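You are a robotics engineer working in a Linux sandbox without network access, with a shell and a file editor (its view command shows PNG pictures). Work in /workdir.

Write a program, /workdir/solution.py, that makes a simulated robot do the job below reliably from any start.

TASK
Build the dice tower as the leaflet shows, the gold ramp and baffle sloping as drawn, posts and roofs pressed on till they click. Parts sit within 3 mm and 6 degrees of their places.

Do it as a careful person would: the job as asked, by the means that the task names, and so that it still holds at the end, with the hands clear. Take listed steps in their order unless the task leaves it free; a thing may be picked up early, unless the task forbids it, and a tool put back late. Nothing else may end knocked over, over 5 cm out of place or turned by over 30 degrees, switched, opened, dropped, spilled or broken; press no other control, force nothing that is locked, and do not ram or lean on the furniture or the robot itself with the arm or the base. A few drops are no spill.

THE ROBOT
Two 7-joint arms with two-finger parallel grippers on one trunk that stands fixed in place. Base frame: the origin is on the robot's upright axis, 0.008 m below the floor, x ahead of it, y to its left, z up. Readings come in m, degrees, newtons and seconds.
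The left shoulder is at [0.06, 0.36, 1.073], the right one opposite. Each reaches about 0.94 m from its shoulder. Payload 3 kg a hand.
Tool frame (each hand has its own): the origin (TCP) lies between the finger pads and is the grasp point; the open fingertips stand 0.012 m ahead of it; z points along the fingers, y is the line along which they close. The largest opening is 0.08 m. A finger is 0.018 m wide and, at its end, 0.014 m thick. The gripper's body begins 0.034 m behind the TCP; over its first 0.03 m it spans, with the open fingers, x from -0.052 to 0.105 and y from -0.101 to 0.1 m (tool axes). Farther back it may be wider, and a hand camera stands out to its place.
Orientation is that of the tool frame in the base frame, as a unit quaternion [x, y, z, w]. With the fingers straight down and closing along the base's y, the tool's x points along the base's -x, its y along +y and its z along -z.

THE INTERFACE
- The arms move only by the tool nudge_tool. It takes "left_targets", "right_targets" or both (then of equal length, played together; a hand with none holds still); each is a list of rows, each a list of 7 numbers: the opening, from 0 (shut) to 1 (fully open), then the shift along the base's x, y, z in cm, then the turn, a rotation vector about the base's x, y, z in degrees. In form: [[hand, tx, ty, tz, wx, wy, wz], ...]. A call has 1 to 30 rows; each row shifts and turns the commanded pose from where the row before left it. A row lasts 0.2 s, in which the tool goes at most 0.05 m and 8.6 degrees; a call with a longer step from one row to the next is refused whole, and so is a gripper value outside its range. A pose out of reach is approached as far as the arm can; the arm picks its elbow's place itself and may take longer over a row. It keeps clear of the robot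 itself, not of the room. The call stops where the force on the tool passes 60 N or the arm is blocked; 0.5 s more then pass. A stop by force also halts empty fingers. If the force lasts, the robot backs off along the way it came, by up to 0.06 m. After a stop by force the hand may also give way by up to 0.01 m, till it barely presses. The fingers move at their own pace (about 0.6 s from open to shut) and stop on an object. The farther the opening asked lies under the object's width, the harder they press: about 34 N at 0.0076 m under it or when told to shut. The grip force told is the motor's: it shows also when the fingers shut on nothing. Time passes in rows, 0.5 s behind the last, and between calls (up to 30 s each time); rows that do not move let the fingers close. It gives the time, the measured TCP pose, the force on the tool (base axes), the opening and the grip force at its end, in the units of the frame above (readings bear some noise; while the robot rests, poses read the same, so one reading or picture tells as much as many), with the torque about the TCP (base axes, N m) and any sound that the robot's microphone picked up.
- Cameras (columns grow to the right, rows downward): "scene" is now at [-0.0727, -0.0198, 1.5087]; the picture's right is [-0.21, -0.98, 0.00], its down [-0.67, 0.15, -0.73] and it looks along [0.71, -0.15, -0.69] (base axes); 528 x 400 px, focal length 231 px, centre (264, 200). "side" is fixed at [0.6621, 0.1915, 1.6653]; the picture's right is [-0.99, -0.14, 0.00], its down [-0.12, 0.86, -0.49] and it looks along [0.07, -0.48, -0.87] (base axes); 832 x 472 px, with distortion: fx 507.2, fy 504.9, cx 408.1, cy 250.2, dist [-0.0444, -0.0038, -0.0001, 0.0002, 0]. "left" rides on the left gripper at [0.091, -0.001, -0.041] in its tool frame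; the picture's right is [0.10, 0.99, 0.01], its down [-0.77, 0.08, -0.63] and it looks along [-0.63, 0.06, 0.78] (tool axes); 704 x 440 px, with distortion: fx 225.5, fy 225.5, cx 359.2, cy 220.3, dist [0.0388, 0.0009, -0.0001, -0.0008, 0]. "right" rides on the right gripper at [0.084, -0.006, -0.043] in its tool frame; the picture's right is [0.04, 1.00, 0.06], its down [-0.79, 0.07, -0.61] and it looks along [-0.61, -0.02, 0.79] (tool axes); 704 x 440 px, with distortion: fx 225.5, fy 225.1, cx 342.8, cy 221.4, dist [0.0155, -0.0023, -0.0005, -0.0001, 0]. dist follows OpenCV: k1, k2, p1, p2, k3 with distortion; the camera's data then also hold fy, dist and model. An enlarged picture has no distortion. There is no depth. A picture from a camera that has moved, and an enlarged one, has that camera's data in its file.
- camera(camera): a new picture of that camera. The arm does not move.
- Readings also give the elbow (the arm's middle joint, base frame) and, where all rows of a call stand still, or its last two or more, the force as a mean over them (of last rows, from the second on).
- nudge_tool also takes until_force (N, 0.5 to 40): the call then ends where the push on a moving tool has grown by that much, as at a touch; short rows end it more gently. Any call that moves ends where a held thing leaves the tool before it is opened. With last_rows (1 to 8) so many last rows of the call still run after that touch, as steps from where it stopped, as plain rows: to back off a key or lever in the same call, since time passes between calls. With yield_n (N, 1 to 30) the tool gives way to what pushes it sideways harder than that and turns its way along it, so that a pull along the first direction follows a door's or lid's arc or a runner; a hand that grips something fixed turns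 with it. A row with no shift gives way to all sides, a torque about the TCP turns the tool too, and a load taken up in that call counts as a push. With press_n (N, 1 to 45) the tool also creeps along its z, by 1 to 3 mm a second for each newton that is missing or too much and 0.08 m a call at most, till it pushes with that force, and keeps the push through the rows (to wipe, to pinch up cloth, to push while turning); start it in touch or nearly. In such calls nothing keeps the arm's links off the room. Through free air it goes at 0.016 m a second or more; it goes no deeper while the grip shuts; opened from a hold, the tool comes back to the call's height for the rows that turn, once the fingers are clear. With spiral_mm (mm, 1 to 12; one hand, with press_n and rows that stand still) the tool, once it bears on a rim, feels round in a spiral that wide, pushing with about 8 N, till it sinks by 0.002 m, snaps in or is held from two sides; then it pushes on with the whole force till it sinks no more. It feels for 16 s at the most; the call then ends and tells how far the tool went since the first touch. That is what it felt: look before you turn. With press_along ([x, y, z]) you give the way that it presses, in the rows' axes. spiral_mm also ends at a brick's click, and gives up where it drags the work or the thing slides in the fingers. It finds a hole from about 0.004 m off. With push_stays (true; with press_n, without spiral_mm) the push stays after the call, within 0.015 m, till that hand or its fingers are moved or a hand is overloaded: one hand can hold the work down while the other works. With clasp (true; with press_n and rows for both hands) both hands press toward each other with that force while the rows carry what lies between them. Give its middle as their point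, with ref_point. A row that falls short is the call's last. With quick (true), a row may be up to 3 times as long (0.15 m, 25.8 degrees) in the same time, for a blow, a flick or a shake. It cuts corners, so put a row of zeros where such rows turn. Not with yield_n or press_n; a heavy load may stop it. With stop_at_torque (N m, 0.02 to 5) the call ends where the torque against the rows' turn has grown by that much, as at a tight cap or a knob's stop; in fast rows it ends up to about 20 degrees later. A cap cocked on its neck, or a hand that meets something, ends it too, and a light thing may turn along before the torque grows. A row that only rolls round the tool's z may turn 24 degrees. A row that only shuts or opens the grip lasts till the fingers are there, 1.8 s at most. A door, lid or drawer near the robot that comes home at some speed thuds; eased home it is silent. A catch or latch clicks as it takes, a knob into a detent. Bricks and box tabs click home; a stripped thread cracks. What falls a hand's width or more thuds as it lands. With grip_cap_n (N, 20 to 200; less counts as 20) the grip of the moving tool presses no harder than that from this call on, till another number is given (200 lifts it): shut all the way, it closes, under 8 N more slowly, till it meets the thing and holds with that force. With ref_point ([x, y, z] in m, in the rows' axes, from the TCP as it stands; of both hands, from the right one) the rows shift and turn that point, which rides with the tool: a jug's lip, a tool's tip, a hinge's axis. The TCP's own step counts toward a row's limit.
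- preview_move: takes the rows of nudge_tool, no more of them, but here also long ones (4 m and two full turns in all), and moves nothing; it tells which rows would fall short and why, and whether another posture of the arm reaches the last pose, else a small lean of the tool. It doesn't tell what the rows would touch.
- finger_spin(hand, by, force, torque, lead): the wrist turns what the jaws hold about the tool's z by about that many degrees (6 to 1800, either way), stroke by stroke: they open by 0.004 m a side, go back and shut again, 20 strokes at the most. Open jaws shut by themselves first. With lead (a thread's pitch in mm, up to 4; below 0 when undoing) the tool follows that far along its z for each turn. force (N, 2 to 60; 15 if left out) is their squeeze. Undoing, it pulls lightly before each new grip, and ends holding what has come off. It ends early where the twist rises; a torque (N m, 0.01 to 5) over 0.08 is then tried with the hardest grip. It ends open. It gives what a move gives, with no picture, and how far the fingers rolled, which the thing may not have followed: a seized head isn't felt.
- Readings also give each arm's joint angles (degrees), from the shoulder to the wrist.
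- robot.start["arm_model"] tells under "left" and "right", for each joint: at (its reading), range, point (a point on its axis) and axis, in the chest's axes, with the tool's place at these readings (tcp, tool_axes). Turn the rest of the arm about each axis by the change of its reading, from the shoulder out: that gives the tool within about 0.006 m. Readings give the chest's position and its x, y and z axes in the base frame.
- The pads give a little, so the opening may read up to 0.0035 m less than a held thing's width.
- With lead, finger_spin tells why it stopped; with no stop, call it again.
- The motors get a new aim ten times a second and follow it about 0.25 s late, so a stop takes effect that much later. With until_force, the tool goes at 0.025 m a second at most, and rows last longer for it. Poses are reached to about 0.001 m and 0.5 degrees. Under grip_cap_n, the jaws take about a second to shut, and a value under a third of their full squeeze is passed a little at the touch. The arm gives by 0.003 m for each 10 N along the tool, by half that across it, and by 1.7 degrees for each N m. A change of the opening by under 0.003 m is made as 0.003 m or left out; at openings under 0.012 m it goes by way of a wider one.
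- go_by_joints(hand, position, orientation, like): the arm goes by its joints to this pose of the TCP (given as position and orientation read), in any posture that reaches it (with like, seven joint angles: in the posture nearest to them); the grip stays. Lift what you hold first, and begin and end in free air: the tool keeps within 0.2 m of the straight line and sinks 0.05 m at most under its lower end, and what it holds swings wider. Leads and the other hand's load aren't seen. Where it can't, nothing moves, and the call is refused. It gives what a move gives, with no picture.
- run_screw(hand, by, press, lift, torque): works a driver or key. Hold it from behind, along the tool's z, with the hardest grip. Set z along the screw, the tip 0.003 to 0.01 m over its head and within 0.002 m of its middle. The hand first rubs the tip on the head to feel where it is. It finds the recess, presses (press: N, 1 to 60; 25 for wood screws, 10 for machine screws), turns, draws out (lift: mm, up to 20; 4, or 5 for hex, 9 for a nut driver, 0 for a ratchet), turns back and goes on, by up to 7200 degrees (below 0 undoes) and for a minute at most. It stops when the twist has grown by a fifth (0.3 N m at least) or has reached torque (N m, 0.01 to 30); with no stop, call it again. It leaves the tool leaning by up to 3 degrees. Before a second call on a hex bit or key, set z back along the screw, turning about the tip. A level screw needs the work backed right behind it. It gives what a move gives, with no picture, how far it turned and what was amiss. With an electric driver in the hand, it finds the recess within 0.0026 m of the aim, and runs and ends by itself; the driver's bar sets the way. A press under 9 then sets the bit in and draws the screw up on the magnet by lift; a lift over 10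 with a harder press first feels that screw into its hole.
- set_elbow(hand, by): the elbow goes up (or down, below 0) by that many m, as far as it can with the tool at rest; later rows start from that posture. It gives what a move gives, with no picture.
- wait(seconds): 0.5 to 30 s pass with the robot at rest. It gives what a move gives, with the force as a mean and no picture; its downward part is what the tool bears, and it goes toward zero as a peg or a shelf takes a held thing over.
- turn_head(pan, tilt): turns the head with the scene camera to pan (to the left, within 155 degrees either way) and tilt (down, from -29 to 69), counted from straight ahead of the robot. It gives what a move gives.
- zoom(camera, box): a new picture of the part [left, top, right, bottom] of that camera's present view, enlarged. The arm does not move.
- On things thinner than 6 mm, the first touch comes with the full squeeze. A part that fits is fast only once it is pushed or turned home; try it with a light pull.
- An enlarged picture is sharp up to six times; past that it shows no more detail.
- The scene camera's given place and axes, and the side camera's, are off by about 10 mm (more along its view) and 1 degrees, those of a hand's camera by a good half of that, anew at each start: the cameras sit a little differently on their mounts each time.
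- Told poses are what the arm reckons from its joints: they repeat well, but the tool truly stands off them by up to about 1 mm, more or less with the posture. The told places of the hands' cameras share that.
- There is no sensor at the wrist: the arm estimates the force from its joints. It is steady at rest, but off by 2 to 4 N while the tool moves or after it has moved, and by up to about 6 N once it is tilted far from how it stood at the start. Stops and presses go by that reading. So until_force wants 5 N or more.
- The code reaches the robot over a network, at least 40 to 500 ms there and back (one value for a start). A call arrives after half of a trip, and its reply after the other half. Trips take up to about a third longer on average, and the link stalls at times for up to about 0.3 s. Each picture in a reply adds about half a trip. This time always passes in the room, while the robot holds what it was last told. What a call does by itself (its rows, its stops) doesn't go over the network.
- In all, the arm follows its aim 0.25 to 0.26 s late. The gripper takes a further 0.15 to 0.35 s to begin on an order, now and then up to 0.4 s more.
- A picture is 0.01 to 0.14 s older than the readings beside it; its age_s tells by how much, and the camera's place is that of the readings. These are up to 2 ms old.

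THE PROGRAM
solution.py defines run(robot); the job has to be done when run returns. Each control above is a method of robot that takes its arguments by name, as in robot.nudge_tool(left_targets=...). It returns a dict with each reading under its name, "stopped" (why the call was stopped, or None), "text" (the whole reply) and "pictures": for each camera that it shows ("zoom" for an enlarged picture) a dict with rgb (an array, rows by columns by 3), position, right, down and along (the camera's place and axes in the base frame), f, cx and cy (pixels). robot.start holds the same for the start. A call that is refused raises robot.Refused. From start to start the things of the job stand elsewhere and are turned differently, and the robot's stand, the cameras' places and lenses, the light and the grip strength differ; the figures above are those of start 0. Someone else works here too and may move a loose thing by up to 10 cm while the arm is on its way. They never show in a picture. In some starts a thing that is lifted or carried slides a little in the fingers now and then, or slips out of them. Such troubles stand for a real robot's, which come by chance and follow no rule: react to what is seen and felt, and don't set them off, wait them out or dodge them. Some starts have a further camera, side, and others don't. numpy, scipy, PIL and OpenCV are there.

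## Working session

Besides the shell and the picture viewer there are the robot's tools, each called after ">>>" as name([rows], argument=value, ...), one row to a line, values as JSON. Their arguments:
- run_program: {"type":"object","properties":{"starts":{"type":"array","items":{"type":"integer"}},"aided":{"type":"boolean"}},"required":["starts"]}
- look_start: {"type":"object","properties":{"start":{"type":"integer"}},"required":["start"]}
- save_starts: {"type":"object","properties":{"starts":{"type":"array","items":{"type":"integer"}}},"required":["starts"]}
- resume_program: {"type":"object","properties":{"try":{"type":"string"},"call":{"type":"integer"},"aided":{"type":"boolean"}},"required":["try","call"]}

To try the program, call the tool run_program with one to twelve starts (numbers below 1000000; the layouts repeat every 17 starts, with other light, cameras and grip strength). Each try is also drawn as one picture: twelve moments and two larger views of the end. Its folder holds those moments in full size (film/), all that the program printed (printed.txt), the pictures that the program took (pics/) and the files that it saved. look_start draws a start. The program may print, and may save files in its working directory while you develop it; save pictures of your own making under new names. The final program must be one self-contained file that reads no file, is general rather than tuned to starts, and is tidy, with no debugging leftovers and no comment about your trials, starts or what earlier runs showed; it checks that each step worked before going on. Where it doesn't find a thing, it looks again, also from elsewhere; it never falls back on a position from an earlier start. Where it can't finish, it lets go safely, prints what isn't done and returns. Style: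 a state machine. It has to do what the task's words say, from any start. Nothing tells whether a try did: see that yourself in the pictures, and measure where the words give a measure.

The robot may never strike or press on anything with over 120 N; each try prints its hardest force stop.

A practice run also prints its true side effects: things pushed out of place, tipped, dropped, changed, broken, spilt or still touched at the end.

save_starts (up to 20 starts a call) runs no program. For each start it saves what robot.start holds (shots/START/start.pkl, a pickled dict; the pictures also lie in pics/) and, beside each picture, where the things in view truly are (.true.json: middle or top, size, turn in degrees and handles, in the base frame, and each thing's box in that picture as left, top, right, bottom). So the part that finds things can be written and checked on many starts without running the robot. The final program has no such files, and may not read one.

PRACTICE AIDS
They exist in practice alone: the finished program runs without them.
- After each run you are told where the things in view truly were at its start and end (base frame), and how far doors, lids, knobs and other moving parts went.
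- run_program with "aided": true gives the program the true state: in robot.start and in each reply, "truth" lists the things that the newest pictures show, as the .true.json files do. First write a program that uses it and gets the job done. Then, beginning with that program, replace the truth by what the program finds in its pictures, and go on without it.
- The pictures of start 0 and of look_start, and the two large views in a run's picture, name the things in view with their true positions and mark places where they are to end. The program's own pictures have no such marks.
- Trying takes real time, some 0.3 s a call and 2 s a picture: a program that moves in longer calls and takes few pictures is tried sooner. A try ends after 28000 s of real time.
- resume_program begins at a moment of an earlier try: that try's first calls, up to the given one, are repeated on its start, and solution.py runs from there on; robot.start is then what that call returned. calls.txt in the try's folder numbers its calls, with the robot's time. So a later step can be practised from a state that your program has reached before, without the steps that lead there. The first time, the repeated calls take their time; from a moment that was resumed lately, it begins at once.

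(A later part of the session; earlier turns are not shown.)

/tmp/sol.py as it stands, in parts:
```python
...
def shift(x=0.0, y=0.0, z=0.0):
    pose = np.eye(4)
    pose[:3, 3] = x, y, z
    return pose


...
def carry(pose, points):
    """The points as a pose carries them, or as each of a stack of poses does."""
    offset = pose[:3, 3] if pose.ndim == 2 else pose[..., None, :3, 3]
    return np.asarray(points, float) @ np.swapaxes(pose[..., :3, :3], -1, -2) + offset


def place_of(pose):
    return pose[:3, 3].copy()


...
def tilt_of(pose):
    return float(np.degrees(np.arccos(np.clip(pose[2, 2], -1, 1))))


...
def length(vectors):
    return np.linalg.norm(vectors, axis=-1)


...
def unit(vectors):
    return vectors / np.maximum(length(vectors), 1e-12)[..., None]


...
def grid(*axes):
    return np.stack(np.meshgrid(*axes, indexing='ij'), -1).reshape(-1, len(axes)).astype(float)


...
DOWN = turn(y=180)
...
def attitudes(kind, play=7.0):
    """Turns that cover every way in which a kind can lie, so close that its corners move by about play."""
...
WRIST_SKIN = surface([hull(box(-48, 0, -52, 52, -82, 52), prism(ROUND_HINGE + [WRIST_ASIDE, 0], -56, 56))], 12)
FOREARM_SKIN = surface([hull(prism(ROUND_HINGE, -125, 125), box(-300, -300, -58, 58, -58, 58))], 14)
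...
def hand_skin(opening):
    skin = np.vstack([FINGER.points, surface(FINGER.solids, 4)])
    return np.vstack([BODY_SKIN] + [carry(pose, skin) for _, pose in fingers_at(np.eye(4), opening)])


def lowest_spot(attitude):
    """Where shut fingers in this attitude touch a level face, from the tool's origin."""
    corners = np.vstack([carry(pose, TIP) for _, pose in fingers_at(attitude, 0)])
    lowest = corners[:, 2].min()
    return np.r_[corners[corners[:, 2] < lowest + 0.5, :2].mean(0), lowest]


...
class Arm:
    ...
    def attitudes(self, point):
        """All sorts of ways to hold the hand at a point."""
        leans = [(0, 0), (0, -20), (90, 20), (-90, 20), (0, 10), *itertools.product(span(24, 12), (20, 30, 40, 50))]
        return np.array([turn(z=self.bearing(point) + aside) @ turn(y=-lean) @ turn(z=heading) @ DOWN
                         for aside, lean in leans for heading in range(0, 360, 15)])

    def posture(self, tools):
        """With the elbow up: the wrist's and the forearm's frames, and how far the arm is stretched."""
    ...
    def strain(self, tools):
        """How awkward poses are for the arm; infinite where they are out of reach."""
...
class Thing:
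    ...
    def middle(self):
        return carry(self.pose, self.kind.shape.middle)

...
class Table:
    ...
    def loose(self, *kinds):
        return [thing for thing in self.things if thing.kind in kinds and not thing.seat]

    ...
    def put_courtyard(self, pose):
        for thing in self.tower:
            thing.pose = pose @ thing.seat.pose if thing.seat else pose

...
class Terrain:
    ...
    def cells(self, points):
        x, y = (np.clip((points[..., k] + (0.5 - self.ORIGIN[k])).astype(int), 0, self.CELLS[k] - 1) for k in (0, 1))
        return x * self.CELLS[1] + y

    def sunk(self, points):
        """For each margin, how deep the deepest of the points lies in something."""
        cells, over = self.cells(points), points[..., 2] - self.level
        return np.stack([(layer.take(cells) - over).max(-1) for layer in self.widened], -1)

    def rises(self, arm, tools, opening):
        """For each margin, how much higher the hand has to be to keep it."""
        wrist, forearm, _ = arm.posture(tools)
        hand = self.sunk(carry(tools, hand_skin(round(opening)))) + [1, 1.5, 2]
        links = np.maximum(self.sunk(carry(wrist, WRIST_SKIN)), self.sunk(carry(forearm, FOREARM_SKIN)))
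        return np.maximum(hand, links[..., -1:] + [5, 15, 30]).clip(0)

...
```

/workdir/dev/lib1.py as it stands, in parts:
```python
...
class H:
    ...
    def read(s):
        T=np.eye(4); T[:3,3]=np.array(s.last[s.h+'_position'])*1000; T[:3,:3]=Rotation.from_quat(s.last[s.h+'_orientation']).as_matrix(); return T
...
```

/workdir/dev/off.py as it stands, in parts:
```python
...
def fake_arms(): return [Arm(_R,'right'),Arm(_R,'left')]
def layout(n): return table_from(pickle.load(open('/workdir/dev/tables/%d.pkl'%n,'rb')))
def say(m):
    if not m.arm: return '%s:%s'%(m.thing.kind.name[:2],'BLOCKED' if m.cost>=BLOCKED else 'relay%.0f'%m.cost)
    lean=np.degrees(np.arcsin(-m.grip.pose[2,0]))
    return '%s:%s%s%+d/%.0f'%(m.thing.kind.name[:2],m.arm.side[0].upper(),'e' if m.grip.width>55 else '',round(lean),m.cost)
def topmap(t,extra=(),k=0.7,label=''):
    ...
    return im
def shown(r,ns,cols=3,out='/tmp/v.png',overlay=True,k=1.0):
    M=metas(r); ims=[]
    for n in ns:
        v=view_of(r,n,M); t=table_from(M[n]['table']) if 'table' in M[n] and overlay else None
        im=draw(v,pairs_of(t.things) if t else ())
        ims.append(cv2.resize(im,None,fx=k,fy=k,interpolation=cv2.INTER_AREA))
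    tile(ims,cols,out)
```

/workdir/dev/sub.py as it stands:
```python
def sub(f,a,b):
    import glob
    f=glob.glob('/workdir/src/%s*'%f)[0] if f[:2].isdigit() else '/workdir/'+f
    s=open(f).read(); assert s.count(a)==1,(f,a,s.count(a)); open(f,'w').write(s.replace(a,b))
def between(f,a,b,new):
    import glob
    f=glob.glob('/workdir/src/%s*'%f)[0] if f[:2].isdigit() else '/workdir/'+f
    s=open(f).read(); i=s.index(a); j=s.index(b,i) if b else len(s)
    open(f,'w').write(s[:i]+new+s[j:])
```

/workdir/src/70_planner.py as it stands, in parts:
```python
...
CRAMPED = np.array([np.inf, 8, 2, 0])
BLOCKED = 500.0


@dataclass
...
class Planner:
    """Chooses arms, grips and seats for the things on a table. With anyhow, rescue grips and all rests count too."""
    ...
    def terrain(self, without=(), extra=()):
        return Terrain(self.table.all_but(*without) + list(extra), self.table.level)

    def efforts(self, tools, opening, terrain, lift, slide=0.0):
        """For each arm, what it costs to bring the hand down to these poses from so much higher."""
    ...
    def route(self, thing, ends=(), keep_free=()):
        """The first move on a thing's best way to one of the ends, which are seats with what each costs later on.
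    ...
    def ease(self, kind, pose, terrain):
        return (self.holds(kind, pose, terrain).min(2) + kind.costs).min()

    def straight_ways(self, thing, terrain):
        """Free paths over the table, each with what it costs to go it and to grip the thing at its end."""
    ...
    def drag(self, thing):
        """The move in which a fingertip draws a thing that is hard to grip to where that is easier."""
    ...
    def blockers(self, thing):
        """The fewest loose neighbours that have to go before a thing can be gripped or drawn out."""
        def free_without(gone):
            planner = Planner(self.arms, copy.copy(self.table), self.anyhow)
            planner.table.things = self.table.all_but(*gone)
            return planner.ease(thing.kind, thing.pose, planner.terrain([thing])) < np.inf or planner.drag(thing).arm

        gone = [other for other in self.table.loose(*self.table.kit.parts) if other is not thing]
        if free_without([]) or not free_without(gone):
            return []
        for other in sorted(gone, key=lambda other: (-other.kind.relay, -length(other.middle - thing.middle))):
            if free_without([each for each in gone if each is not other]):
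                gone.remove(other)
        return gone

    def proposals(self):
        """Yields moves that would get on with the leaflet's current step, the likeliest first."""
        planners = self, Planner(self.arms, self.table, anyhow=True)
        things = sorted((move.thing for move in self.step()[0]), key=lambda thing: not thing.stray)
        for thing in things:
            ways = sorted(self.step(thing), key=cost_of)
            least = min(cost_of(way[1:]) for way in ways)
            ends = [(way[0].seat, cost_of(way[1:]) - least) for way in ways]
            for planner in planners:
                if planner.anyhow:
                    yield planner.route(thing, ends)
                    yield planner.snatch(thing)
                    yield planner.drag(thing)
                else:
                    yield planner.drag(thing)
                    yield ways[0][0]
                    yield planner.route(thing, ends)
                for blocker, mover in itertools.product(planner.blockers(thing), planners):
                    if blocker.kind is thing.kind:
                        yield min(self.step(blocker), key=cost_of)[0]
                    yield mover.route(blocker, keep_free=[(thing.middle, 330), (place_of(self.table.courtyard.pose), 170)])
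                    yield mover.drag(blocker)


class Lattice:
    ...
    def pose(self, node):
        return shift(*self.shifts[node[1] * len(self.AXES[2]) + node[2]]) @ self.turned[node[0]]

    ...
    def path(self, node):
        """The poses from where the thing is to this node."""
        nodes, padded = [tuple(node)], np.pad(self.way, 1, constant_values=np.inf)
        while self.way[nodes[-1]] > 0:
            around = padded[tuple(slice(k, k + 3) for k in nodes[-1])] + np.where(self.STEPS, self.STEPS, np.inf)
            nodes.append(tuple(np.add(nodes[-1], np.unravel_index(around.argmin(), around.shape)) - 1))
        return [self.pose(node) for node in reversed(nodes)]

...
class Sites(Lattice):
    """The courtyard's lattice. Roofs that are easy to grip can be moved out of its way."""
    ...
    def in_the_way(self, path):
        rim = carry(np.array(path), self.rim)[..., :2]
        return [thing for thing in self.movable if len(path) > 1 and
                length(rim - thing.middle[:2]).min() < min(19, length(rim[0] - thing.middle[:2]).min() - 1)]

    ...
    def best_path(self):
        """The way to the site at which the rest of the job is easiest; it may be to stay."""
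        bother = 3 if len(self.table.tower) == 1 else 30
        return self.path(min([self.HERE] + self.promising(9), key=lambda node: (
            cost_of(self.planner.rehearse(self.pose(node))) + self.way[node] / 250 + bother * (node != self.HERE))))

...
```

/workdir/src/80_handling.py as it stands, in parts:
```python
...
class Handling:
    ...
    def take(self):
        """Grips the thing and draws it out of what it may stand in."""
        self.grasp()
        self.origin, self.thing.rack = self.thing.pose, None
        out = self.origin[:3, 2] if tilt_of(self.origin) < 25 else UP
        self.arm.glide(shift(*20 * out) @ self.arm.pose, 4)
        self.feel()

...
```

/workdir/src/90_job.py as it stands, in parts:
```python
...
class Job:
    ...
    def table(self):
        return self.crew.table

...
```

View /tmp/site04.png

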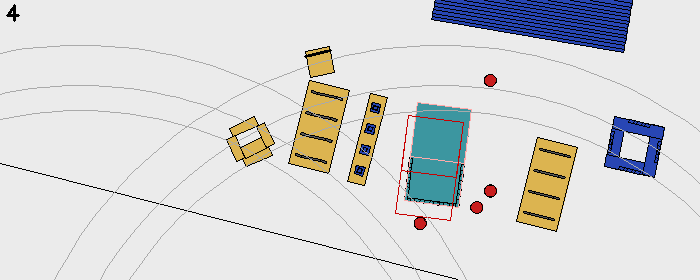

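```bash
cd /workdir && export OMP_NUM_THREADS=1 OPENBLAS_NUM_THREADS=1; grep -n -A42 "def drag" /tmp/src_before_haul/70_planner.py; grep -h -E "DRAG|TAKE ramp" runs/*_start4/log.txt | head; cat > /tmp/d4.py <<'P'
exec(open('/workdir/dev/off.py').read())
arms=fake_arms(); t=layout(4); P=Planner(arms,t); x=t.loose(t.kit.ramp)[0]; ter=P.terrain([x])
print('now',P.ease(x.kind,x.pose,ter),[length((x.middle-a.shoulder)[:2]) for a in arms])
print([(round(c,1),(place_of(p[-1])-place_of(p[0]))[:2].round()) for c,p in sorted(P.straight_ways(x,ter),key=lambda w:w[0])[:8]])
for arm,(top,risk) in itertools.product(arms,x.tops):
    tools=np.array([shift(*top - lowest_spot(each)) @ each for each in arm.attitudes(top)])
    print(arm.side,top.round(),arm.strain(tools).min(),Planner([arm],t).efforts(tools,0,ter,120).min())
print(say(P.drag(x)))
P
python3 /tmp/d4.py
```

```text
205:    def drag(self, thing):
206-        """The move in which a fingertip draws a thing that is hard to grip to where that is easier."""
207-        kind, terrain = thing.kind, self.terrain([thing])
208-        best, now = Move(BLOCKED, thing), self.ease(kind, thing.pose, terrain)
209-        if now < (16 if self.anyhow else 7) or not thing.tops:
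210-            return best
211-        ways = sorted((entry for entry in self.ways_out(thing, terrain) if entry[0] < now - 3), key=lambda entry: entry[0])
212-        footprint = cv2.convexHull(thing.corners[:, :2].astype(np.float32))
213-        for arm, (top, risk) in itertools.product(self.arms, thing.tops):
214-            tools = np.array([shift(*top - lowest_spot(each)) @ each for each in arm.attitudes(top)])
215-            alone = Planner([arm], self.table)
216-            tools = tools[alone.efforts(tools, 0, terrain, 120)[0] < np.inf]
217-            for cost, way in ways:
218-                borne_at = top + 0.7 * (top[2] - self.table.level) * unit(way)
219-                if cost + risk < best.cost and len(tools) and cv2.pointPolygonTest(footprint, borne_at[:2], False) > 0:
220-                    efforts = cost + risk + np.max([alone.efforts(shift(*way * share) @ tools, 0, terrain, 120)[0]
221-                                                    for share in np.linspace(0, 1, int(length(way) / 10) + 1)], axis=0)
222-                    if efforts.min() < best.cost:
223-                        grip = Grip(inverse(thing.pose) @ tools[efforts.argmin()], 0, 0)
224-                        best = Move(efforts.min(), thing, None, arm, grip, shift(*way) @ thing.pose)
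225-        return best
226-
227-    def pinches(self, thing, arm, opening, terrain):
228-        """Poses, with their costs, from which fingers that are so far open close on a thing without squeezing it out."""
229-        def measured(tools):
230-            return between_pads(thing.kind.shape, inverse(thing.pose) @ tools, opening)
231-
232-        seeds = carry(thing.pose, thing.kind.shape.points)
233-        seeds = seeds[np.unique((seeds / 14).round(), axis=0, return_index=True)[1]]
234-        attitudes = arm.attitudes(thing.middle)[::2]
235-        tools = np.vstack([shift(*seed) @ attitudes[abs(attitudes[:, 2, 1]) < 0.65] for seed in seeds]) @ shift(z=-4)
236-        tools = tools[arm.strain(tools) < np.inf]
237-        middle, width = measured(tools)
238-        tools[:, :3, 3] += middle[:, :1] * tools[:, :3, 1]
239-        tools = tools[(width[:, 0] > max(opening - 30, 2)) & (width[:, 0] < opening - 6)]
240-        tools[:, 2, 3] += terrain.rises(arm, tools, opening)[:, 1] + 0.01
241-        middle, width = measured(shift(z=-1.5) @ tools)
242-        taper, skew = (width[:, :1] - width).max(1), abs(middle - middle[:, :1]).max(1)
243-        sure = (width.min(1) > 2) & (taper < 1.6) & (skew < 4)
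244-        efforts = Planner([arm], self.table).efforts(tools[sure], opening, terrain, 150)[0]
245-        return zip(efforts + 4 * (taper + skew)[sure], tools[sure])
246-
247-    def snatch(self, thing):
[167  412s] TAKE ramp by right width 49 lean -32 cost 30.8 aside [609.4 -48.6 733. ] yaw 0.0 tilt 0.0
[185  445s] TAKE ramp by right width 49 lean +0 cost 0.0 [ 0.  0. -3.]
now inf [np.float64(870.9428019807452), np.float64(964.5418087189059)]
[(np.float64(13.0), array([-17., 259.])), (np.float64(13.6), array([-16., 239.])), (np.float64(13.7), array([-14., 220.])), (np.float64(14.9), array([-13., 200.])), (np.float64(16.9), array([  16., -239.])), (np.float64(18.4), array([-12., 180.])), (np.float64(21.9), array([  14., -220.])), (np.float64(22.6), array([  10., -160.]))]
right [ 918. -114.  764.] 8.275645116155545 inf
right [ 920. -131.  764.] 6.526298561941662 inf
right [913. -98. 764.] 8.18102542825044 inf
left [ 918. -114.  764.] inf inf
left [ 920. -131.  764.] inf inf
left [913. -98. 764.] inf inf
ra:BLOCKED
```

```bash
cd /workdir && export OMP_NUM_THREADS=1 OPENBLAS_NUM_THREADS=1; cat > /tmp/d4.py <<'P'
exec(open('/workdir/dev/off.py').read())
arms=fake_arms(); t=layout(4); P=Planner(arms,t); x=t.loose(t.kit.ramp)[0]; ter=P.terrain([x]); k=x.kind
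print([(b.kind.name,b.middle.round()) for b in P.blockers(x)])
a=arms[0]
for g,tool in zip(k.grips[:k.usual],x.pose@k.tools[:k.usual,0]):
    s=a.strain(tool[None])[0]
    if s<np.inf:
        w,f,_=a.posture(tool[None]); sk=carry(tool,hand_skin(round(g.opening))); d=ter.widened[0].take(ter.cells(sk))-(sk[:,2]-t.level)
        print(place_of(g.pose).round(),round(tilt_of(tool@DOWN)),round(s,1),ter.rises(a,tool[None],g.opening)[0].round(),'hand',d.max().round(),hand_skin(round(g.opening))[d.argmax()].round(),'wr',ter.sunk(carry(w,WRIST_SKIN))[0,-1].round(),'fa',ter.sunk(carry(f,FOREARM_SKIN))[0,-1].round())
for i in range(5):
    m=next((m for m in Planner(arms,t).proposals() if m.arm),None); print(say(m),m.thing.middle.round(),place_of(m.goal).round()); m.thing.rack=None; m.thing.pose=m.goal
P
python3 /tmp/d4.py;  tail -n +16 /tmp/site.txt | cut -c1-330
```

```text
[('post', array([ 763., -220.,  800.])), ('post', array([ 721., -209.,  800.])), ('post', array([ 680., -198.,  800.])), ('gate wall', array([ 830., -133.,  762.]))]
[10.  0. 20.] 40 6.5 [89. 90. 91.] hand 88.0 [130.   0. -37.] wr 61.0 fa 60.0
[10.  0. 20.] 48 8.0 [106. 107. 121.] hand 105.0 [130.  20. -37.] wr 91.0 fa 91.0
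[10.  0. 20.] 48 8.5 [ 96. 106. 121.] hand 43.0 [ -30.   83. -135.] wr 91.0 fa 91.0
[10.  0. 20.] 40 6.9 [66. 76. 91.] hand 19.0 [-52.   6. -62.] wr 61.0 fa 60.0
[14.  0. 29.] 48 8.2 [ 95.  97. 112.] hand 94.0 [130.  26. -39.] wr 82.0 fa 82.0
[14.  0. 29.] 48 8.8 [ 87.  97. 112.] hand 30.0 [ -30.   83. -141.] wr 82.0 fa 82.0
[-2.  0. 19.] 32 4.7 [66. 70. 70.] hand 65.0 [117.  -4. -37.] wr 35.0 fa 33.0
[-2.  0. 19.] 48 6.9 [107. 108. 121.] hand 106.0 [130.  -4. -37.] wr 91.0 fa 87.0
[-2.  0. 19.] 48 7.3 [ 96. 106. 121.] hand 56.0 [ -30.   89. -118.] wr 91.0 fa 87.0
[-2.  0. 19.] 32 5.1 [40. 50. 65.] hand 9.0 [-52.  18. -62.] wr 35.0 fa 33.0
[-11.   0.  17.] 32 3.8 [62. 66. 74.] hand 61.0 [130.  26. -51.] wr 36.0 fa 36.0
[-12.   0.  17.] 48 6.3 [105. 109. 124.] hand 104.0 [124.  -4. -37.] wr 94.0 fa 93.0
[-12.   0.  17.] 48 6.7 [ 99. 109. 124.] hand 66.0 [ -29.   90. -104.] wr 94.0 fa 93.0
[-11.   0.  17.] 32 4.1 [41. 51. 66.] hand 11.0 [ -30.   83. -123.] wr 36.0 fa 36.0
po:R+0/13 [ 763. -220.  800.] [ 547. -189.  733.]
po:R+0/13 [ 721. -209.  800.] [ 530. -257.  733.]
po:R+0/13 [ 680. -198.  800.] [ 508. -345.  733.]
ga:R-20/45 [ 830. -133.  762.] [ 534. -403.  733.]
ra:R-32/31 [ 897. -119.  749.] [617. -11. 733.]
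15 path 26 ro:R+0/12 tow25/0 | ra:L-32/21>aside0 ra:L+0/0 po:R+0/0 po:R+10/1 po:R-15/2 po:R+30/6 ga:Le-20/7 pl:R+0/0 pl:L+0/1 pl:Le+10/4 ba:L-5/2 wi:L+0/0 wi:R+0/0 wi:R+0/0 wi:R+0/2 cr:R+0/0 ro:R+0/0 ro:R+0/0 ro:R+0/0 ro:R+12/1 37s 15s
16 path 17 tow16/0 | ra:L-33/18>drag[-79.  15.] ra:L+8/2 po:R+0/0 po:R+0/0 po:R+0/0 po:R+5/0 ga:R+0/1 pl:R+0/1 pl:Re+0/3 pl:R+0/1 ba:L-10/3 wi:R+0/0 wi:R+0/0 wi:R+10/1 wi:Re+15/5 cr:R+0/0 ro:R+0/0 ro:R+0/0 ro:R+0/0 ro:R+0/0 36s 14s
```

```bash
cd /workdir && export OMP_NUM_THREADS=1 OPENBLAS_NUM_THREADS=1; cat > /tmp/d4.py <<'P'
exec(open('/workdir/dev/off.py').read())
arms=fake_arms(); t=layout(4); P=Planner(arms,t); S=Sites(P); path=S.best_path(); x=t.loose(t.kit.ramp)[0]
for y in S.in_the_way(path):
    m=P.route(y,keep_free=[(q,80) for p in path for q in carry(p, grid([-90, -45, 0], [0], [0]))]); y.pose=m.goal
t.put_courtyard(path[-1]); print([a.shoulder for a in arms])
for i in range(7):
    m=next((m for m in Planner(arms,t).proposals() if m.arm),None); print(say(m),m.thing.middle.round(),place_of(m.goal).round(),length((place_of(m.goal)-x.middle)[:2]).round()); m.thing.rack=None; m.thing.pose=m.goal
Image.fromarray(topmap(t,k=.6)).save('/tmp/v.png')
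P
python3 /tmp/d4.py; grep -h -E "DRAG|TAKE|TROUB|SLIDE" $(ls -d runs/*_start4/ | tail -1)log.txt | cut -c1-120| head -12; ls -d runs/*_start4 runs/*_start21
```

```text
[array([  60. , -359.7, 1073.1]), array([  60. ,  360.3, 1073.1])]
po:R+0/13 [ 805. -230.  800.] [ 533. -248.  733.] 386.0
po:R+0/13 [ 763. -220.  800.] [ 508. -345.  733.] 450.0
po:R+0/13 [ 721. -209.  800.] [ 498. -425.  733.] 503.0
po:R+0/13 [ 680. -198.  800.] [ 520. -296.  733.] 416.0
po:R+0/12 [ 520. -296.  796.] [ 520. -296.  733.] 416.0
po:R+0/12 [ 520. -296.  796.] [ 520. -296.  733.] 416.0
po:R+0/12 [ 520. -296.  796.] [ 520. -296.  733.] 416.0
[ 66  196s] TAKE roof by right width 24 lean +0 cost 12.4 aside [ 545.5 -197.2  733. ] yaw 30.0 tilt 0.0
[ 84  236s] SLIDE 
[ 97  259s] TAKE post by right width 18 lean +0 cost 12.8 aside [ 530.4 -255.3  733. ] yaw -120.0 tilt 0.0
[115  300s] TAKE post by right width 18 lean +0 cost 12.8 aside [ 509.9 -332.6  733. ] yaw -120.0 tilt 0.0
[133  339s] TAKE post by right width 18 lean +0 cost 12.9 aside [ 501.7 -402.9  733. ] yaw 120.0 tilt 0.0
[150  376s] TAKE gate wall by right width 4 lean -20 cost 45.2 aside [ 534.6 -473.6  733. ] yaw 150.0 tilt 0.0
[167  412s] TAKE ramp by right width 49 lean -32 cost 30.8 aside [609.4 -48.6 733. ] yaw 0.0 tilt 0.0
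[185  445s] TAKE ramp by right width 49 lean +0 cost 0.0 [ 0.  0. -3.]
[207  481s] TAKE post by right width 18 lean +0 cost 0.0 [ 37.  37. -10.]
[231  525s] TAKE post by right width 18 lean +0 cost 0.0 [-37.  37. -10.]
[257  569s] TAKE post by right width 18 lean +0 cost 0.0 [-37. -37. -10.]
[277  609s] TAKE post by right width 18 lean +0 cost 0.0 [ 37. -37. -10.]
runs/013_start4
runs/019_start4ls: cannot access 'runs/*_start21': No such file or directory
```

View /tmp/v.png

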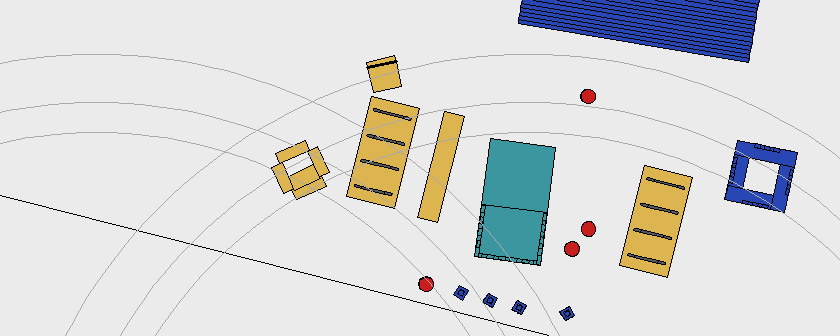

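```bash
cd /workdir && export OMP_NUM_THREADS=1 OPENBLAS_NUM_THREADS=1; grep -q "NEIGHBOURHOOD" src/70_planner.py || { cat > /tmp/e.py <<'P'
exec(open('/workdir/dev/sub.py').read())
sub('70','BLOCKED = 500.0\n','BLOCKED = 500.0\nNEIGHBOURHOOD = 330.0\n')
sub('70','''        gone = [other for other in self.table.loose(*self.table.kit.parts) if other is not thing]
''','''        gone = [other for other in self.table.loose(*self.table.kit.parts)
                if 0 < length(other.middle - thing.middle) < NEIGHBOURHOOD]
''')
sub('70','''                    yield mover.route(blocker, keep_free=[(thing.middle, 330), (place_of(self.table.courtyard.pose), 170)])
''','''                    yield mover.route(blocker, keep_free=self.workroom(thing))
''')
sub('70','''    def proposals(self):''','''    def workroom(self, thing):
        """The circles to keep free round the tower, round a thing, and under the arm that reaches for it."""
        back = min(((arm.shoulder - thing.middle) * [1, 1, 0] for arm in self.arms), key=length)
        return [(place_of(self.table.courtyard.pose), 170), (thing.middle, NEIGHBOURHOOD),
                *((thing.middle + unit(back) * distance, 55) for distance in (370, 420, 470))]

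    def proposals(self):''')
P
python3 /tmp/e.py; }; python3 dev/t_site.py 4 & python3 dev/t_rescue.py 14 023_start6 023_start12 023_start13 | cut -c1-200; wait
```

```text
4 path 4 ro:R+0/12 tow3/0 | po:R+0/13>aside0 po:R+0/13>aside0 po:R+0/13>aside0 po:R+0/13>aside0 ga:R+10/44>aside0 ra:R-32/23>aside0 ra:R+0/0 po:R+0/0 po:R+0/0 po:R+0/0 po:R+0/0 ga:R+0/0 pl:R+0/0 pl:R+0/0 pl:R+0/1 ba:R-5/4 wi:R+0/0 wi:R+0/0 wi:R+0/0 wi:R+0/0 cr:R+0/0 ro:R+0/0 ro:R+0/0 ro:R+0/0 ro:R-24/7 29s 65s
   pl:Re+15/45 1s
   ga:Re-35/53 6s
   wi:Le+25/48 1s
   po:L+50/11 6s
14 po t90 h23 r746: pl:Re+15/45>0 ga:Re-35/53>0 wi:Le+25/48>0 *L+50/11 14s
   po:R-59/16 16s
   po:R-85/25 4s
   po:R+45/11 4s
023_start6 po t90 h9 r857: *R-59/16>drag22 *R-85/25>90 *R+45/11 24s
   None 18s
   wi:Re-45/58 50s
   po:L+60/15 10s
   po:R+35/12 1s
023_start12 po t90 h9 r891: >aside12/34 >aside2/2 wi:Re-45/58>0 *L+60/15>drag24 *R+35/12 80s
   None 22s
   po:R-10/2 23s
   po:R+50/11 3s
023_start13 po t90 h9 r770: >aside15/2 *R-10/2>drag11 *R+50/11 50s
```

```bash
cd /workdir && export OMP_NUM_THREADS=1 OPENBLAS_NUM_THREADS=1; if grep -q "def workroom" src/70_planner.py; then cat > /tmp/e.py <<'P'
exec(open('/workdir/dev/sub.py').read())
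between('70','    def workroom(self, thing):','    def proposals(self):','')
sub('70','''keep_free=self.workroom(thing))''','''keep_free=workroom)''')
sub('70','''            for planner in planners:
''','''            workroom = (thing.middle, NEIGHBOURHOOD), (place_of(self.table.courtyard.pose), 170)
            for planner in planners:
''')
P
python3 /tmp/e.py; fi; cat src/60_scout.py
```

```text
# ----------------------------------------------------------- finding things

ON_TABLE = (4, 4, 0.2, 0, 0, 4)
ALL_YAWS = [turn(z=yaw) for yaw in range(0, 360, 6)]


def flat_shifts(reach, step):
    return grid(span(reach, step), span(reach, step), [0])


def small_yaws(reach, step):
    return [turn(z=yaw) for yaw in span(reach, step)]


def patches(mask, bridge=0):
    """The pixels of each patch in a mask, the largest first; gaps of up to bridge pixels don't part them."""
    joined = cv2.dilate(mask.astype(np.uint8), np.ones((int(bridge) + 1,) * 2))
    count, labels = cv2.connectedComponents(joined)
    found = [np.argwhere(mask & (labels == label))[:, ::-1] for label in range(1, count)]
    return sorted((pixels for pixels in found if len(pixels) > 20), key=len, reverse=True)


def area_of(points):
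    return cv2.contourArea(cv2.convexHull(points[:, :2].astype(np.float32)))


def colour_match(things, view, others):
    """How much of the first thing's outline its colour fills, and how much of a band round them all."""
    kind, per_mm = things[0].kind, view.per_mm(things[0].middle)
    colour = view.coloured(kind.colour)
    free = ~view.covered(others + view.blockers + pairs_of(things[1:]), 2 * per_mm)
    pale = view.covered([(shape, things[0].pose) for shape in kind.pale])
    free &= colour | ~(view.coloured('blue') | view.coloured('red') | pale)
    whole = view.covered(pairs_of(things[:1]))
    band = view.covered(pairs_of(things), 7 * per_mm) & ~view.covered(pairs_of(things), 2 * per_mm)
    return ((colour & whole & free).sum() / max((whole & free).sum(), 0.12 * whole.sum(), 1),
            (colour & band & free).sum() / max((band & free).sum(), 1))


class Crew:
    """Both arms, of which one works at a time, and what their cameras find out about the table."""

    def __init__(self, robot):
        self.arms = [Arm(robot, 'right'), Arm(robot, 'left')]
        self.out = set(self.arms)
        self.table = None
        self.pad_sightings = {}

    def cruising(self, tool, load=()):
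        """The tool's pose raised or lowered till it and its load, given in its frame, just clear everything."""
        lowest = carry(tool, np.vstack([BODY.corners, FINGER.corners, *load]))[:, 2].min()
        return shift(z=self.table.ceiling - lowest) @ tool if self.table else tool

    def travel(self, arm, goal, load=()):
        """Clears the other arm away, then goes up, across and down to the goal."""
        for other in self.out - {arm}:
            self.park(other)
        self.out.add(arm)
        return self._go_over(arm, goal, load)

    def park(self, arm):
        self._go_over(arm, arm.station(370, 110))
        self.out.discard(arm)

    def _go_over(self, arm, goal, load=()):
        start = arm.pose
        height = max(self.cruising(pose, load)[2, 3] for pose in [start] + arm.between(start, goal, 200))
        up, over = (shift(z=max(height - pose[2, 3], 0)) @ pose for pose in (start, goal))
        step = 28 if len(load) else 45
        return arm.follow(arm.between(start, up, step) + [up] + arm.between(up, over, step) + [over]
                          + arm.between(over, goal, 12) + [goal])

    def vantage(self, arm, point, heading=0, distance=290, slants=(18, 34)):
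        """A pose from which the arm's camera sees the point, with the hand turned by heading; or None."""
        terrain = Terrain(self.table.things, self.table.level)
        for lean, slant in itertools.product((0, 15, 30), slants):
            attitude = turn(z=arm.bearing(point)) @ turn(y=-lean) @ turn(z=heading) @ DOWN
            seen_at = place_of(arm.mount) + carry(turn(y=-slant), [0, 0, distance])
            tool = shift(*point - carry(attitude, seen_at)) @ attitude
            tool = max(tool, self.cruising(tool), key=lambda pose: pose[2, 3])
            if arm.strain(tool) < np.inf and not terrain.rises(arm, tool, FULLY_OPEN).any():
                return tool
        return None

    def nearest_arm(self, point):
        return min(self.arms, key=lambda arm: length(point - arm.shoulder) + 60 * (arm not in self.out))

    def views_of(self, corners, headings, arm=None, margin=15, **how):
        middle = (corners.min(0) + corners.max(0)) / 2
        arm = arm or self.nearest_arm(middle)
        poses = [self.vantage(arm, middle, heading, **how) for heading in headings]
        return [arm.look(corners, margin) for pose in poses if pose is not None and self.travel(arm, pose)]

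    def overviews(self, near=None):
        """Yields arms and their whole views from station to station, first round and second."""
        right, left = self.arms
        for ahead, offsets in ((530, (-260, -20, 210)), (640, (-330, -130, 110)), (450, (-330, -130, 110))):
            stations = [(arm, arm.station(ahead, offset)) for arm in (right, left) for offset in offsets]
            if near is not None:
                stations.sort(key=lambda station: abs(station[1][1, 3] - near[1]))
            for arm, pose in stations:
                self.travel(arm, pose)
                yield arm, arm.look()

    def calibrate(self, arm):
        """Learns how the camera sits on the hand from the finger pads, and its tint from the table."""
        for ahead, outward in ((580, -130), (520, -200), (640, -40)):
            self.travel(arm, arm.station(ahead, outward))
            arm.mount_error = np.eye(4)
            sightings = []
            for opening in (14, 46, FULLY_OPEN):
                arm.set_fingers(opening)
                pads = fingers_at(arm.pose, arm.width, PAD)
                view = arm.look([carry(pose, PAD.corners) for _, pose in pads], 14)
                view.blockers = fingers_at(arm.pose, arm.width, LINK)
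                sightings.append((view, *edges_of(pads, view, most=300), inverse(view.pose)))
            tries = np.array([shift(*offset) for offset in grid(span(16, 1), span(16, 1), span(18, 3))])
            scores = sum(view.closeness(tries @ told, points[::3], tangents[::3], 1.5 * view.focal / 100)
                         for view, points, tangents, told in sightings)
            arm.mount_error = inverse(tries[scores.argmax()])
            self.pad_sightings[arm] = sightings
            values, matched = adjust(self._pads_seen(arm), (3, 3, 3, 0.2, 0.2, 0.5), (1.5, 1.2, 0.8, 0.5, 0.3, 0.3))
            arm.mount_error = arm.mount_error @ moved(values)
            if np.concatenate(matched).mean() > 0.55:
                image = arm.look().image
                pixels = image[:len(image) // 2].reshape(-1, 3)
                pixels = pixels[(pixels.min(1) > 0.7 * pixels.max(1)) & (pixels.min(1) > 30) & (pixels.max(1) < 250)]
                if len(pixels):
                    arm.white = np.median(pixels / pixels.mean(1, keepdims=True), axis=0)
                return
        raise Trouble(f'the {arm.side} camera does not make out its fingers')

    def _pads_seen(self, arm):
        return [(view, points, tangents, lambda values, told=told: inverse(arm.mount_error @ moved(values)) @ told)
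                for view, points, tangents, told in self.pad_sightings[arm]]

    def find_courtyard(self):
        """Finds the courtyard by its lawn, and from it the table's height and the kit's size."""
        kit = Kit(0.96)
        for arm, wide in self.overviews():
            for pixels in patches(wide.coloured('green'))[:3]:
                pose, eye = self._courtyard_at(kit, arm, wide, pixels)
                if pose is not None and self._measure_courtyard(kit, arm, pose, eye):
                    return
        raise Trouble('the courtyard is nowhere to be seen')

    @staticmethod
    def _courtyard_at(kit, arm, wide, pixels):
        below = 100 * np.sqrt(7300 / max(area_of(wide.on_level(pixels, wide.eye[2] - 100)), 1))
        lawn = wide.on_level(pixels, wide.eye[2] - below).mean(0)
        if not 220 < below < 600 or length((lawn - arm.shoulder)[:2]) > 900:
            return None, None
        view = arm.look(lawn, 140)
        found = []
        for farther in (0.92, 1.0, 1.08):
            pivot = view.eye + farther * (lawn - view.eye)
            pose = shift(*pivot + np.multiply([98, 0, 10], kit.scale))
            pairs = [(kit.courtyard.shape, pose)]
            guesses = sweep(pairs, [view], (), pivot, ALL_YAWS, flat_shifts(15, 3), 5, 2)
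            change, share = fits(pairs, [view], (), pose, (15, 15, 15, 0, 0, 5), guesses, (6, 5, 4, 3, 2, 1.5, 1))[0]
            found.append((share, change @ pose))
        share, pose = max(found, key=lambda fit: fit[0])
        return (pose, view.eye) if share > 0.4 else (None, None)

    def _measure_courtyard(self, kit, arm, pose, eye):
        """One view leaves size and distance open; views from all round settle both, and the camera's tilt."""
        def placed(values):
            return shift(*values[6:9]) @ rough @ turn(z=values[9]) @ swell(1 + values[10] / 100)

        self.table = Table(kit, pose)
        plinth = carry(pose, box(-90, 56, -56, 56, 0, 0))
        views = self.views_of(plinth, np.array([85, 0, -90, -180]) * arm.outward, arm, 25, slants=(24, 36))
        if len(views) < 3:
            return False
        seen = [(view, *edges_of([(kit.courtyard.shape, pose)], view)) for view in views]
        tries = np.array([about(eye, swell(factor)) for factor in 1 + span(0.14, 0.003)])
        scores = sum(view.closeness(inverse(view.pose) @ tries, points, tangents, 3 * view.per_mm(place_of(pose)))
                     for view, points, tangents in seen)
        rough = tries[scores.argmax()] @ pose
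        sightings = [(view, points, tangents,
                      lambda values, view=view: inverse(view.pose @ moved(values)) @ placed(values) @ inverse(pose))
                     for view, points, tangents in seen]
        values, matched = adjust(sightings + self._pads_seen(arm), (2, 2, 2, 0.5, 0.5, 0.5, 5, 5, 5, 3, 2),
                                 (4, 3, 2.5, 2, 1.5, 1, 0.7, 0.5, 0.5))
        if np.concatenate(matched[:len(views)]).mean() < 0.4:
            return False
        arm.mount_error = arm.mount_error @ moved(values)
        final = placed(values)
        self.table = Table(Kit(kit.scale * final[2, 2]), shift(*place_of(final)) @ turn(z=yaw_of(final)))
        return True

    def find_leaflet(self):
        """The leaflet's card stands behind the parts, and the hands have to keep clear of it."""
        table, leaflet = self.table, self.table.kit.leaflet
        foot = np.r_[table.courtyard.middle[:2] + [220, 0], table.level]
        views, found = [], []
        for _, wide in itertools.islice(self.overviews(near=foot), 5):
            views = views[-1:] + [wide]
            for size in 1.01 + span(0.09, 0.03) if len(views) > 1 else ():
                pose = shift(*foot) @ swell(size)
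                pairs = [(leaflet.shape, pose)]
                guesses = sweep(pairs, views, (), foot, small_yaws(36, 3), grid(span(200, 10), span(300, 10), [0]), 10, 2)
                change, share = fits(pairs, views, (), pose, (20, 20, 0, 0, 0, 5), guesses, (16, 12, 9, 7, 5, 4))[0]
                found.append((share, change @ pose))
            share, pose = max(found, key=lambda fit: fit[0], default=(0, None))
            if share > 0.55:
                break
        if share > 0.3:
            table.things.append(Thing(leaflet, pose))

    def stocked(self, kind, pose):
        """A thing of this kind, and what stands in it if it is a rack."""
        kit = self.table.kit
        stock = {kit.post_rack: kit.post, kit.wall_rack: kit.plain}.get(kind)
        base = Thing(kind, pose)
        return [base] + [Thing(stock, pose @ shift(x * kit.scale, 0, SLOT_FLOOR * kit.scale), rack=base)
                         for x in (SLOTS if stock else ())]

    def hunt(self, wanted, near):
        """Looks from station to station for an upright thing of each wanted kind. Returns the kinds not found."""
        wanted = list(wanted)
        for arm, wide in self.overviews(near):
            self.spot(wanted, arm, wide)
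            if not wanted:
                break
        return wanted

    def spot(self, wanted, arm, wide):
        """Tries the wanted kinds on each coloured patch that no known thing accounts for."""
        table = self.table
        per_mm = wide.focal / (wide.eye[2] - table.level)
        for colour in dict.fromkeys(kind.colour for kind in wanted):
            unknown = wide.coloured(colour)
            while kinds := [kind for kind in dict.fromkeys(wanted) if kind.colour == colour]:
                unknown &= ~wide.covered(pairs_of(table.things) + wide.blockers, 4 * per_mm)
                pixels = next(iter(patches(unknown, 0 if colour == 'red' else 8 * per_mm)), None)
                if pixels is None:
                    break
                things = self._identify(kinds, arm, wide.on_level(pixels, table.level + 10))
                if things:
                    table.things += things
                    wanted.remove(things[0].kind)
                else:
                    unknown[pixels[:, 1], pixels[:, 0]] = False

    def _identify(self, kinds, arm, ground):
        """The things of the first of these kinds that this patch of ground turns out to be."""
        middle, area = ground.mean(0), area_of(ground)
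        kinds = [kind for kind in kinds if max(150, 0.2 * area_of(kind.shape.corners)) < area < 150000]
        if (not kinds or abs(middle[1] - arm.pose[1, 3]) > 300
                or min(length((middle - each.shoulder)[:2]) for each in self.arms) > 960):
            return []
        view = arm.look(ground, 35)
        return next(filter(None, (self._recognise(kind, view, ground) for kind in kinds)), [])

    def _recognise(self, kind, view, ground):
        """The things that a part of this kind on this patch of ground makes, if the view bears it out."""
        others = pairs_of(self.table.things)
        step = float(np.clip(kind.shape.radius / 14, 2, 5))
        middle = np.r_[(ground.min(0) + ground.max(0))[:2] / 2, self.table.level]
        rim = cv2.convexHull((ground - middle)[:, :2].astype(np.float32))
        shifts = flat_shifts(np.ptp(ground, axis=0).max() / 2 + 15, step)
        shifts = shifts[[cv2.pointPolygonTest(rim, (x, y), True) > -15 for x, y, _ in shifts]]
        both = [view, view.stencil(kind.colour)]
        pose = shift(*middle) @ kind.rests[0]
        pairs = pairs_of(self.stocked(kind, pose))
        guesses = sweep(pairs, both, (), middle, ALL_YAWS[:len(ALL_YAWS) // len(kind.turns)], shifts, 1.4 * step, 5)
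        best = (0.0, [])
        for change, share in fits(pairs, [view], others, shift(*middle), (4, 4, 0.5, 0, 0, 4), guesses,
                                  (5, 4, 3, 2, 1.4, 1)):
            things = self.stocked(kind, change @ pose)
            fill, spill = colour_match(things, view, others)
            if share > 0.5 and fill > 0.8 and (spill < 0.25 or len(things) > 1):
                least = least_presence(pairs_of(things), [view], others)
                if least > 0.4 and share + least + fill - spill > best[0]:
                    best = (share + least + fill - spill, things)
        return best[1]

    def inspect_racks(self):
        """Fits the racks from close by and tells their walls apart."""
        kit, table = self.table.kit, self.table
        tints = {}
        for rack in sorted(table.loose(kit.post_rack, kit.wall_rack), key=lambda thing: -thing.pose[1, 3]):
            group = table.group(rack)
            others = pairs_of(table.all_but(*group))
            arm = self.nearest_arm(rack.middle)
            facing = wrap(yaw_of(rack.pose) - arm.bearing(rack.middle), 180)
            views = self.views_of(corners_of(group), (facing - 22, facing + 22), arm, slants=(36,))
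            shifts = flat_shifts(8, 1) + [0, 0, table.level - rack.pose[2, 3]]
            guesses = sweep(pairs_of(group), views, others, rack.middle, small_yaws(2, 1), shifts, 1.5, 3)
            change, share = fits(pairs_of(group), views, others, rack.pose, ON_TABLE, guesses, (1.5, 1, 0.7, 0.5))[0]
            if share < 0.35:
                raise Trouble(f'the {rack.kind.name} does not look as it should')
            change = shift(z=table.level - (change @ rack.pose)[2, 3]) @ change
            for thing in group:
                thing.pose = change @ thing.pose
            for wall in group:
                if wall.kind is kit.plain:
                    tints[wall] = [self._warmth(wall, views, across, heights)
                                   for across, heights in ((26, (42, 44, 46)), (8, (20, 24, 28)))]
        walls = sorted(tints, key=lambda wall: 2 * tints[wall][0] + tints[wall][1])
        for wall in walls[4:]:
            wall.kind = kit.window
        max(walls[:4], key=lambda wall: tints[wall][1]).kind = kit.gate
        return tints

    def _warmth(self, wall, views, across, heights):
        """How much redder than blue a wall looks there: cream bricks do, and the rack seen through the gate."""
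        colours = []
        for view in views:
            side = 2 * np.sign(carry(inverse(wall.pose), view.eye)[0])
            points = carry(wall.pose, grid([side], span(across, 2), heights) * self.table.kit.scale)
            colours.append(view.sample(view.project(points)) / view.white)
        red, _, blue = np.vstack(colours).T
        return float(np.median((red - blue) / (red + blue + 1)))

    def find_front(self):
        """Finds the table's near edge, which runs across the racks; else keeps behind the nearest thing."""
        table = self.table
        rack = table.loose(table.kit.post_rack)[0].pose
        frame = shift(*place_of(rack)) @ turn(z=wrap(yaw_of(rack), 180))
        nearest = min(carry(inverse(frame), thing.corners)[:, 0].min() for thing in table.things)
        table.front = frame @ shift(nearest)
        line = grid([0], span(220, 4), [0])
        tangents = np.tile([0.0, 1.0, 0.0], (len(line), 1))
        for aside in (-100, 100):
            arm = self.nearest_arm(carry(frame, [0, aside, 0]))
            pose = self.vantage(arm, carry(frame, [nearest - 100, aside, 0]), distance=330)
            if pose is None or not self.travel(arm, pose):
                continue
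            view = arm.look()
            for x in np.arange(nearest + 15, nearest - 220, -1):
                tries = np.array([frame @ shift(x, aside) @ turn(z=yaw) for yaw in span(2, 0.5)])
                scores = view.closeness(inverse(view.pose) @ tries, line, tangents, 3)
                if scores.max() > 0.55:
                    table.front = tries[scores.argmax()]
                    return

    def survey(self):
        for arm in reversed(self.arms):
            self.calibrate(arm)
        self.find_courtyard()
        self.find_leaflet()
        kit = self.table.kit
        missing = self.hunt([kit.post_rack] + 2 * [kit.wall_rack] + [kit.baffle, kit.ramp, kit.crown] + 4 * [kit.roof],
                            near=place_of(self.arms[0].station(0, 400)))
        if missing and missing[0] not in kit.parts:
            raise Trouble(f'the {missing[0].name} is nowhere to be seen')
        self.inspect_racks()
        self.find_front()
        for kind in missing:
            self.table.things.append(Thing(kind, self.table.courtyard.pose))
            self.comb(self.table.things[-1])

    def sight(self, arm, thing, reach=10, twist=6):
        """Looks at a thing and what stands with it, and corrects their place by up to about so much, if they are there."""
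        group = self.table.group(thing)
        views = [arm.look(corners_of(group), reach + 2)]
        pairs, others, middle = pairs_of(group), pairs_of(self.table.all_but(*group)), group[0].middle
        step = np.sqrt(reach / 10)
        guesses = sweep(pairs, views, others, middle, small_yaws(twist, step), flat_shifts(reach, step), 1.5 * step, 3)
        change, share = refit(pairs, views, others, shift(*middle), ON_TABLE)
        farther, better = fits(pairs, views, others, shift(*middle), ON_TABLE, guesses, (2 * step, 2, 1.4, 1, 0.6, 0.4))[0]
        if better > share + 0.05:
            change, share = farther, better - 0.1
        for each in group if share > 0.42 else ():
            each.pose = change @ each.pose
        return share > 0.42

    def visits(self, thing, **how):
        """Yields an arm each time that its camera has come to another side of a thing."""
        arm = self.nearest_arm(thing.middle)
        arm.opening = FULLY_OPEN
        for heading in (0, -90, 90):
            pose = self.vantage(arm, thing.middle, heading, **how)
            if pose is not None and self.travel(arm, pose):
                yield arm

    def views_round(self, corners, margin, slants):
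        arm = self.nearest_arm(corners.mean(0))
        arm.opening = FULLY_OPEN
        return self.views_of(corners, np.array([100, 45, -15, -75, -135, -190]) * arm.outward, arm, margin, slants=slants)

    def sees_seated(self, arm, thing):
        """Whether a part shows in its seat, from where the arm is or else from another side."""
        others = pairs_of(self.table.all_but(thing))
        return any(self.sight(each, thing) and presence(*pairs_of([thing]), [each.look(thing.corners)], others) > 0.5
                   for each in itertools.chain([arm], self.visits(thing)))

    def roll_call(self, doubtful):
        """Looks at everything again and seeks the parts that aren't there; the doubtful one in any case."""
        table, courtyard = self.table, self.table.courtyard
        if not any(self.sight(arm, courtyard, 120, 45) and self.sight(arm, courtyard)
                   for arm in self.visits(courtyard, distance=360)):
            raise Trouble('the courtyard is not found again')
        for part in sorted(table.loose(*table.kit.parts), key=lambda part: part is not doubtful):
            if part is doubtful or not (part.rack or any(self.sight(arm, part) for arm in self.visits(part))):
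                self.comb(part)

    def comb(self, part):
        """Seeks a part from field to field, outward from where it is thought to be."""
        fields = part.middle + np.vstack([np.zeros(3), ring(170, 0, sides=6), ring(330, 0, sides=12), ring(490, 0, sides=18)])
        on_table = carry(inverse(self.table.front), fields)[:, 0] > -60
        if not any(self.seek(part, field) for field in fields[on_table]):
            raise Trouble(f'the {part.kind.name} is nowhere to be seen')

    def seek(self, thing, near):
        """Looks for a part, however it lies, in the field round a point. Returns whether it is there."""
        table, kind = self.table, thing.kind
        middle = np.r_[near[:2], table.level]
        views = self.views_round(middle + box(-100, 100, -100, 100, 0, 40), 0, (22, 34))
        if len(views) < 3:
            return False
        poses = self._guesses(thing, views, middle + flat_shifts(130, CELL / 2))
        poses += [thing.pose] + [table.courtyard.pose @ seat.pose for seat in table.open_seats() if seat.kind is kind]
        found = self._likeliest(thing, poses, views, [np.eye(4)], cube(12, 1.5), (3, 2, 1.4, 1, 0.7))
        found = self._likeliest(thing, distinct(found, kind.shape.middle, 4, 5), views, *FINE_SEARCH)
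        for _ in range(2):
            places = np.reshape([carry(pose, kind.shape.middle) for _, pose in found], (-1, 3))
            here = length(places - places[:1]) < 30
            if found and self._confirm(thing, distinct(itertools.compress(found, here), kind.shape.middle, 3, 3)):
                return True
            found = list(itertools.compress(found, ~here))
        return False

    def _guesses(self, thing, views, floor):
        """Rough poses of a part over a floor: by its colour for a roof, which has few edges, else by those."""
        table, kind = self.table, thing.kind
        others = pairs_of(table.all_but(thing))
        if kind is table.kit.roof:
            poses = []
            for known in (others, [pair for pair in others if pair[0] is kind.shape]):
                spot = coloured_spot(views, kind.colour, floor[::3], known)
                pose = shift(*spot - kind.shape.middle)
                changes = sweep([(kind.shape, pose)], views, others, spot, attitudes(kind, 5), cube(8, 2), 2, 6)
                poses += [change @ pose for change in changes]
            return poses
        points, scores = edges_in_space(views, floor, others)
        voted = list(votes(kind, points, scores, table.level)) if len(points) else []
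        upright = [vote for vote in voted if tilt_of(vote[1]) < 25]
        return distinct(voted, kind.shape.middle, 9, 8) + distinct(upright, kind.shape.middle, 9, 3)

    def _likeliest(self, thing, poses, views, *search):
        """Plausible fits from near these poses with their merits, the best first."""
        kind, others = thing.kind, pairs_of(self.table.all_but(thing))
        found = []
        for share, pose in polish(kind, poses, views, others, *search):
            if share > 0.35 and has_room(kind.shape, pose, others, self.table.level):
                each = np.mean([presence((kind.shape, pose), [view], others) for view in views])
                fills = [colour_match([Thing(kind, pose)], view, others)[0] for view in views if kind.colour]
                merit = (share + each) / 2 - tilt_of(pose) / 2500 - max(0.8 - max(fills, default=1), 0)
                found.append((merit, pose))
        return sorted((fit for fit in found if fit[0] > 0.42), key=lambda fit: -fit[0])

    def _confirm(self, thing, poses):
        """Settles the thing's pose from close by, trying it end for end too. Returns whether it is there."""
        shape = thing.kind.shape
        views = self.views_round(carry(poses[0], shape.corners), 18, (38, 28))
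        poses += [poses[0] @ about(shape.middle - lower * UP, turn(y=180)) for lower in (0, 7)]
        merit, pose = next(iter(self._likeliest(thing, poses, views, *FINE_SEARCH)), (0, None))
        if merit > 0.55:
            thing.pose, thing.rack, thing.stray = settled(shape, pose, self.table.level), None, True
        return merit > 0.55
```

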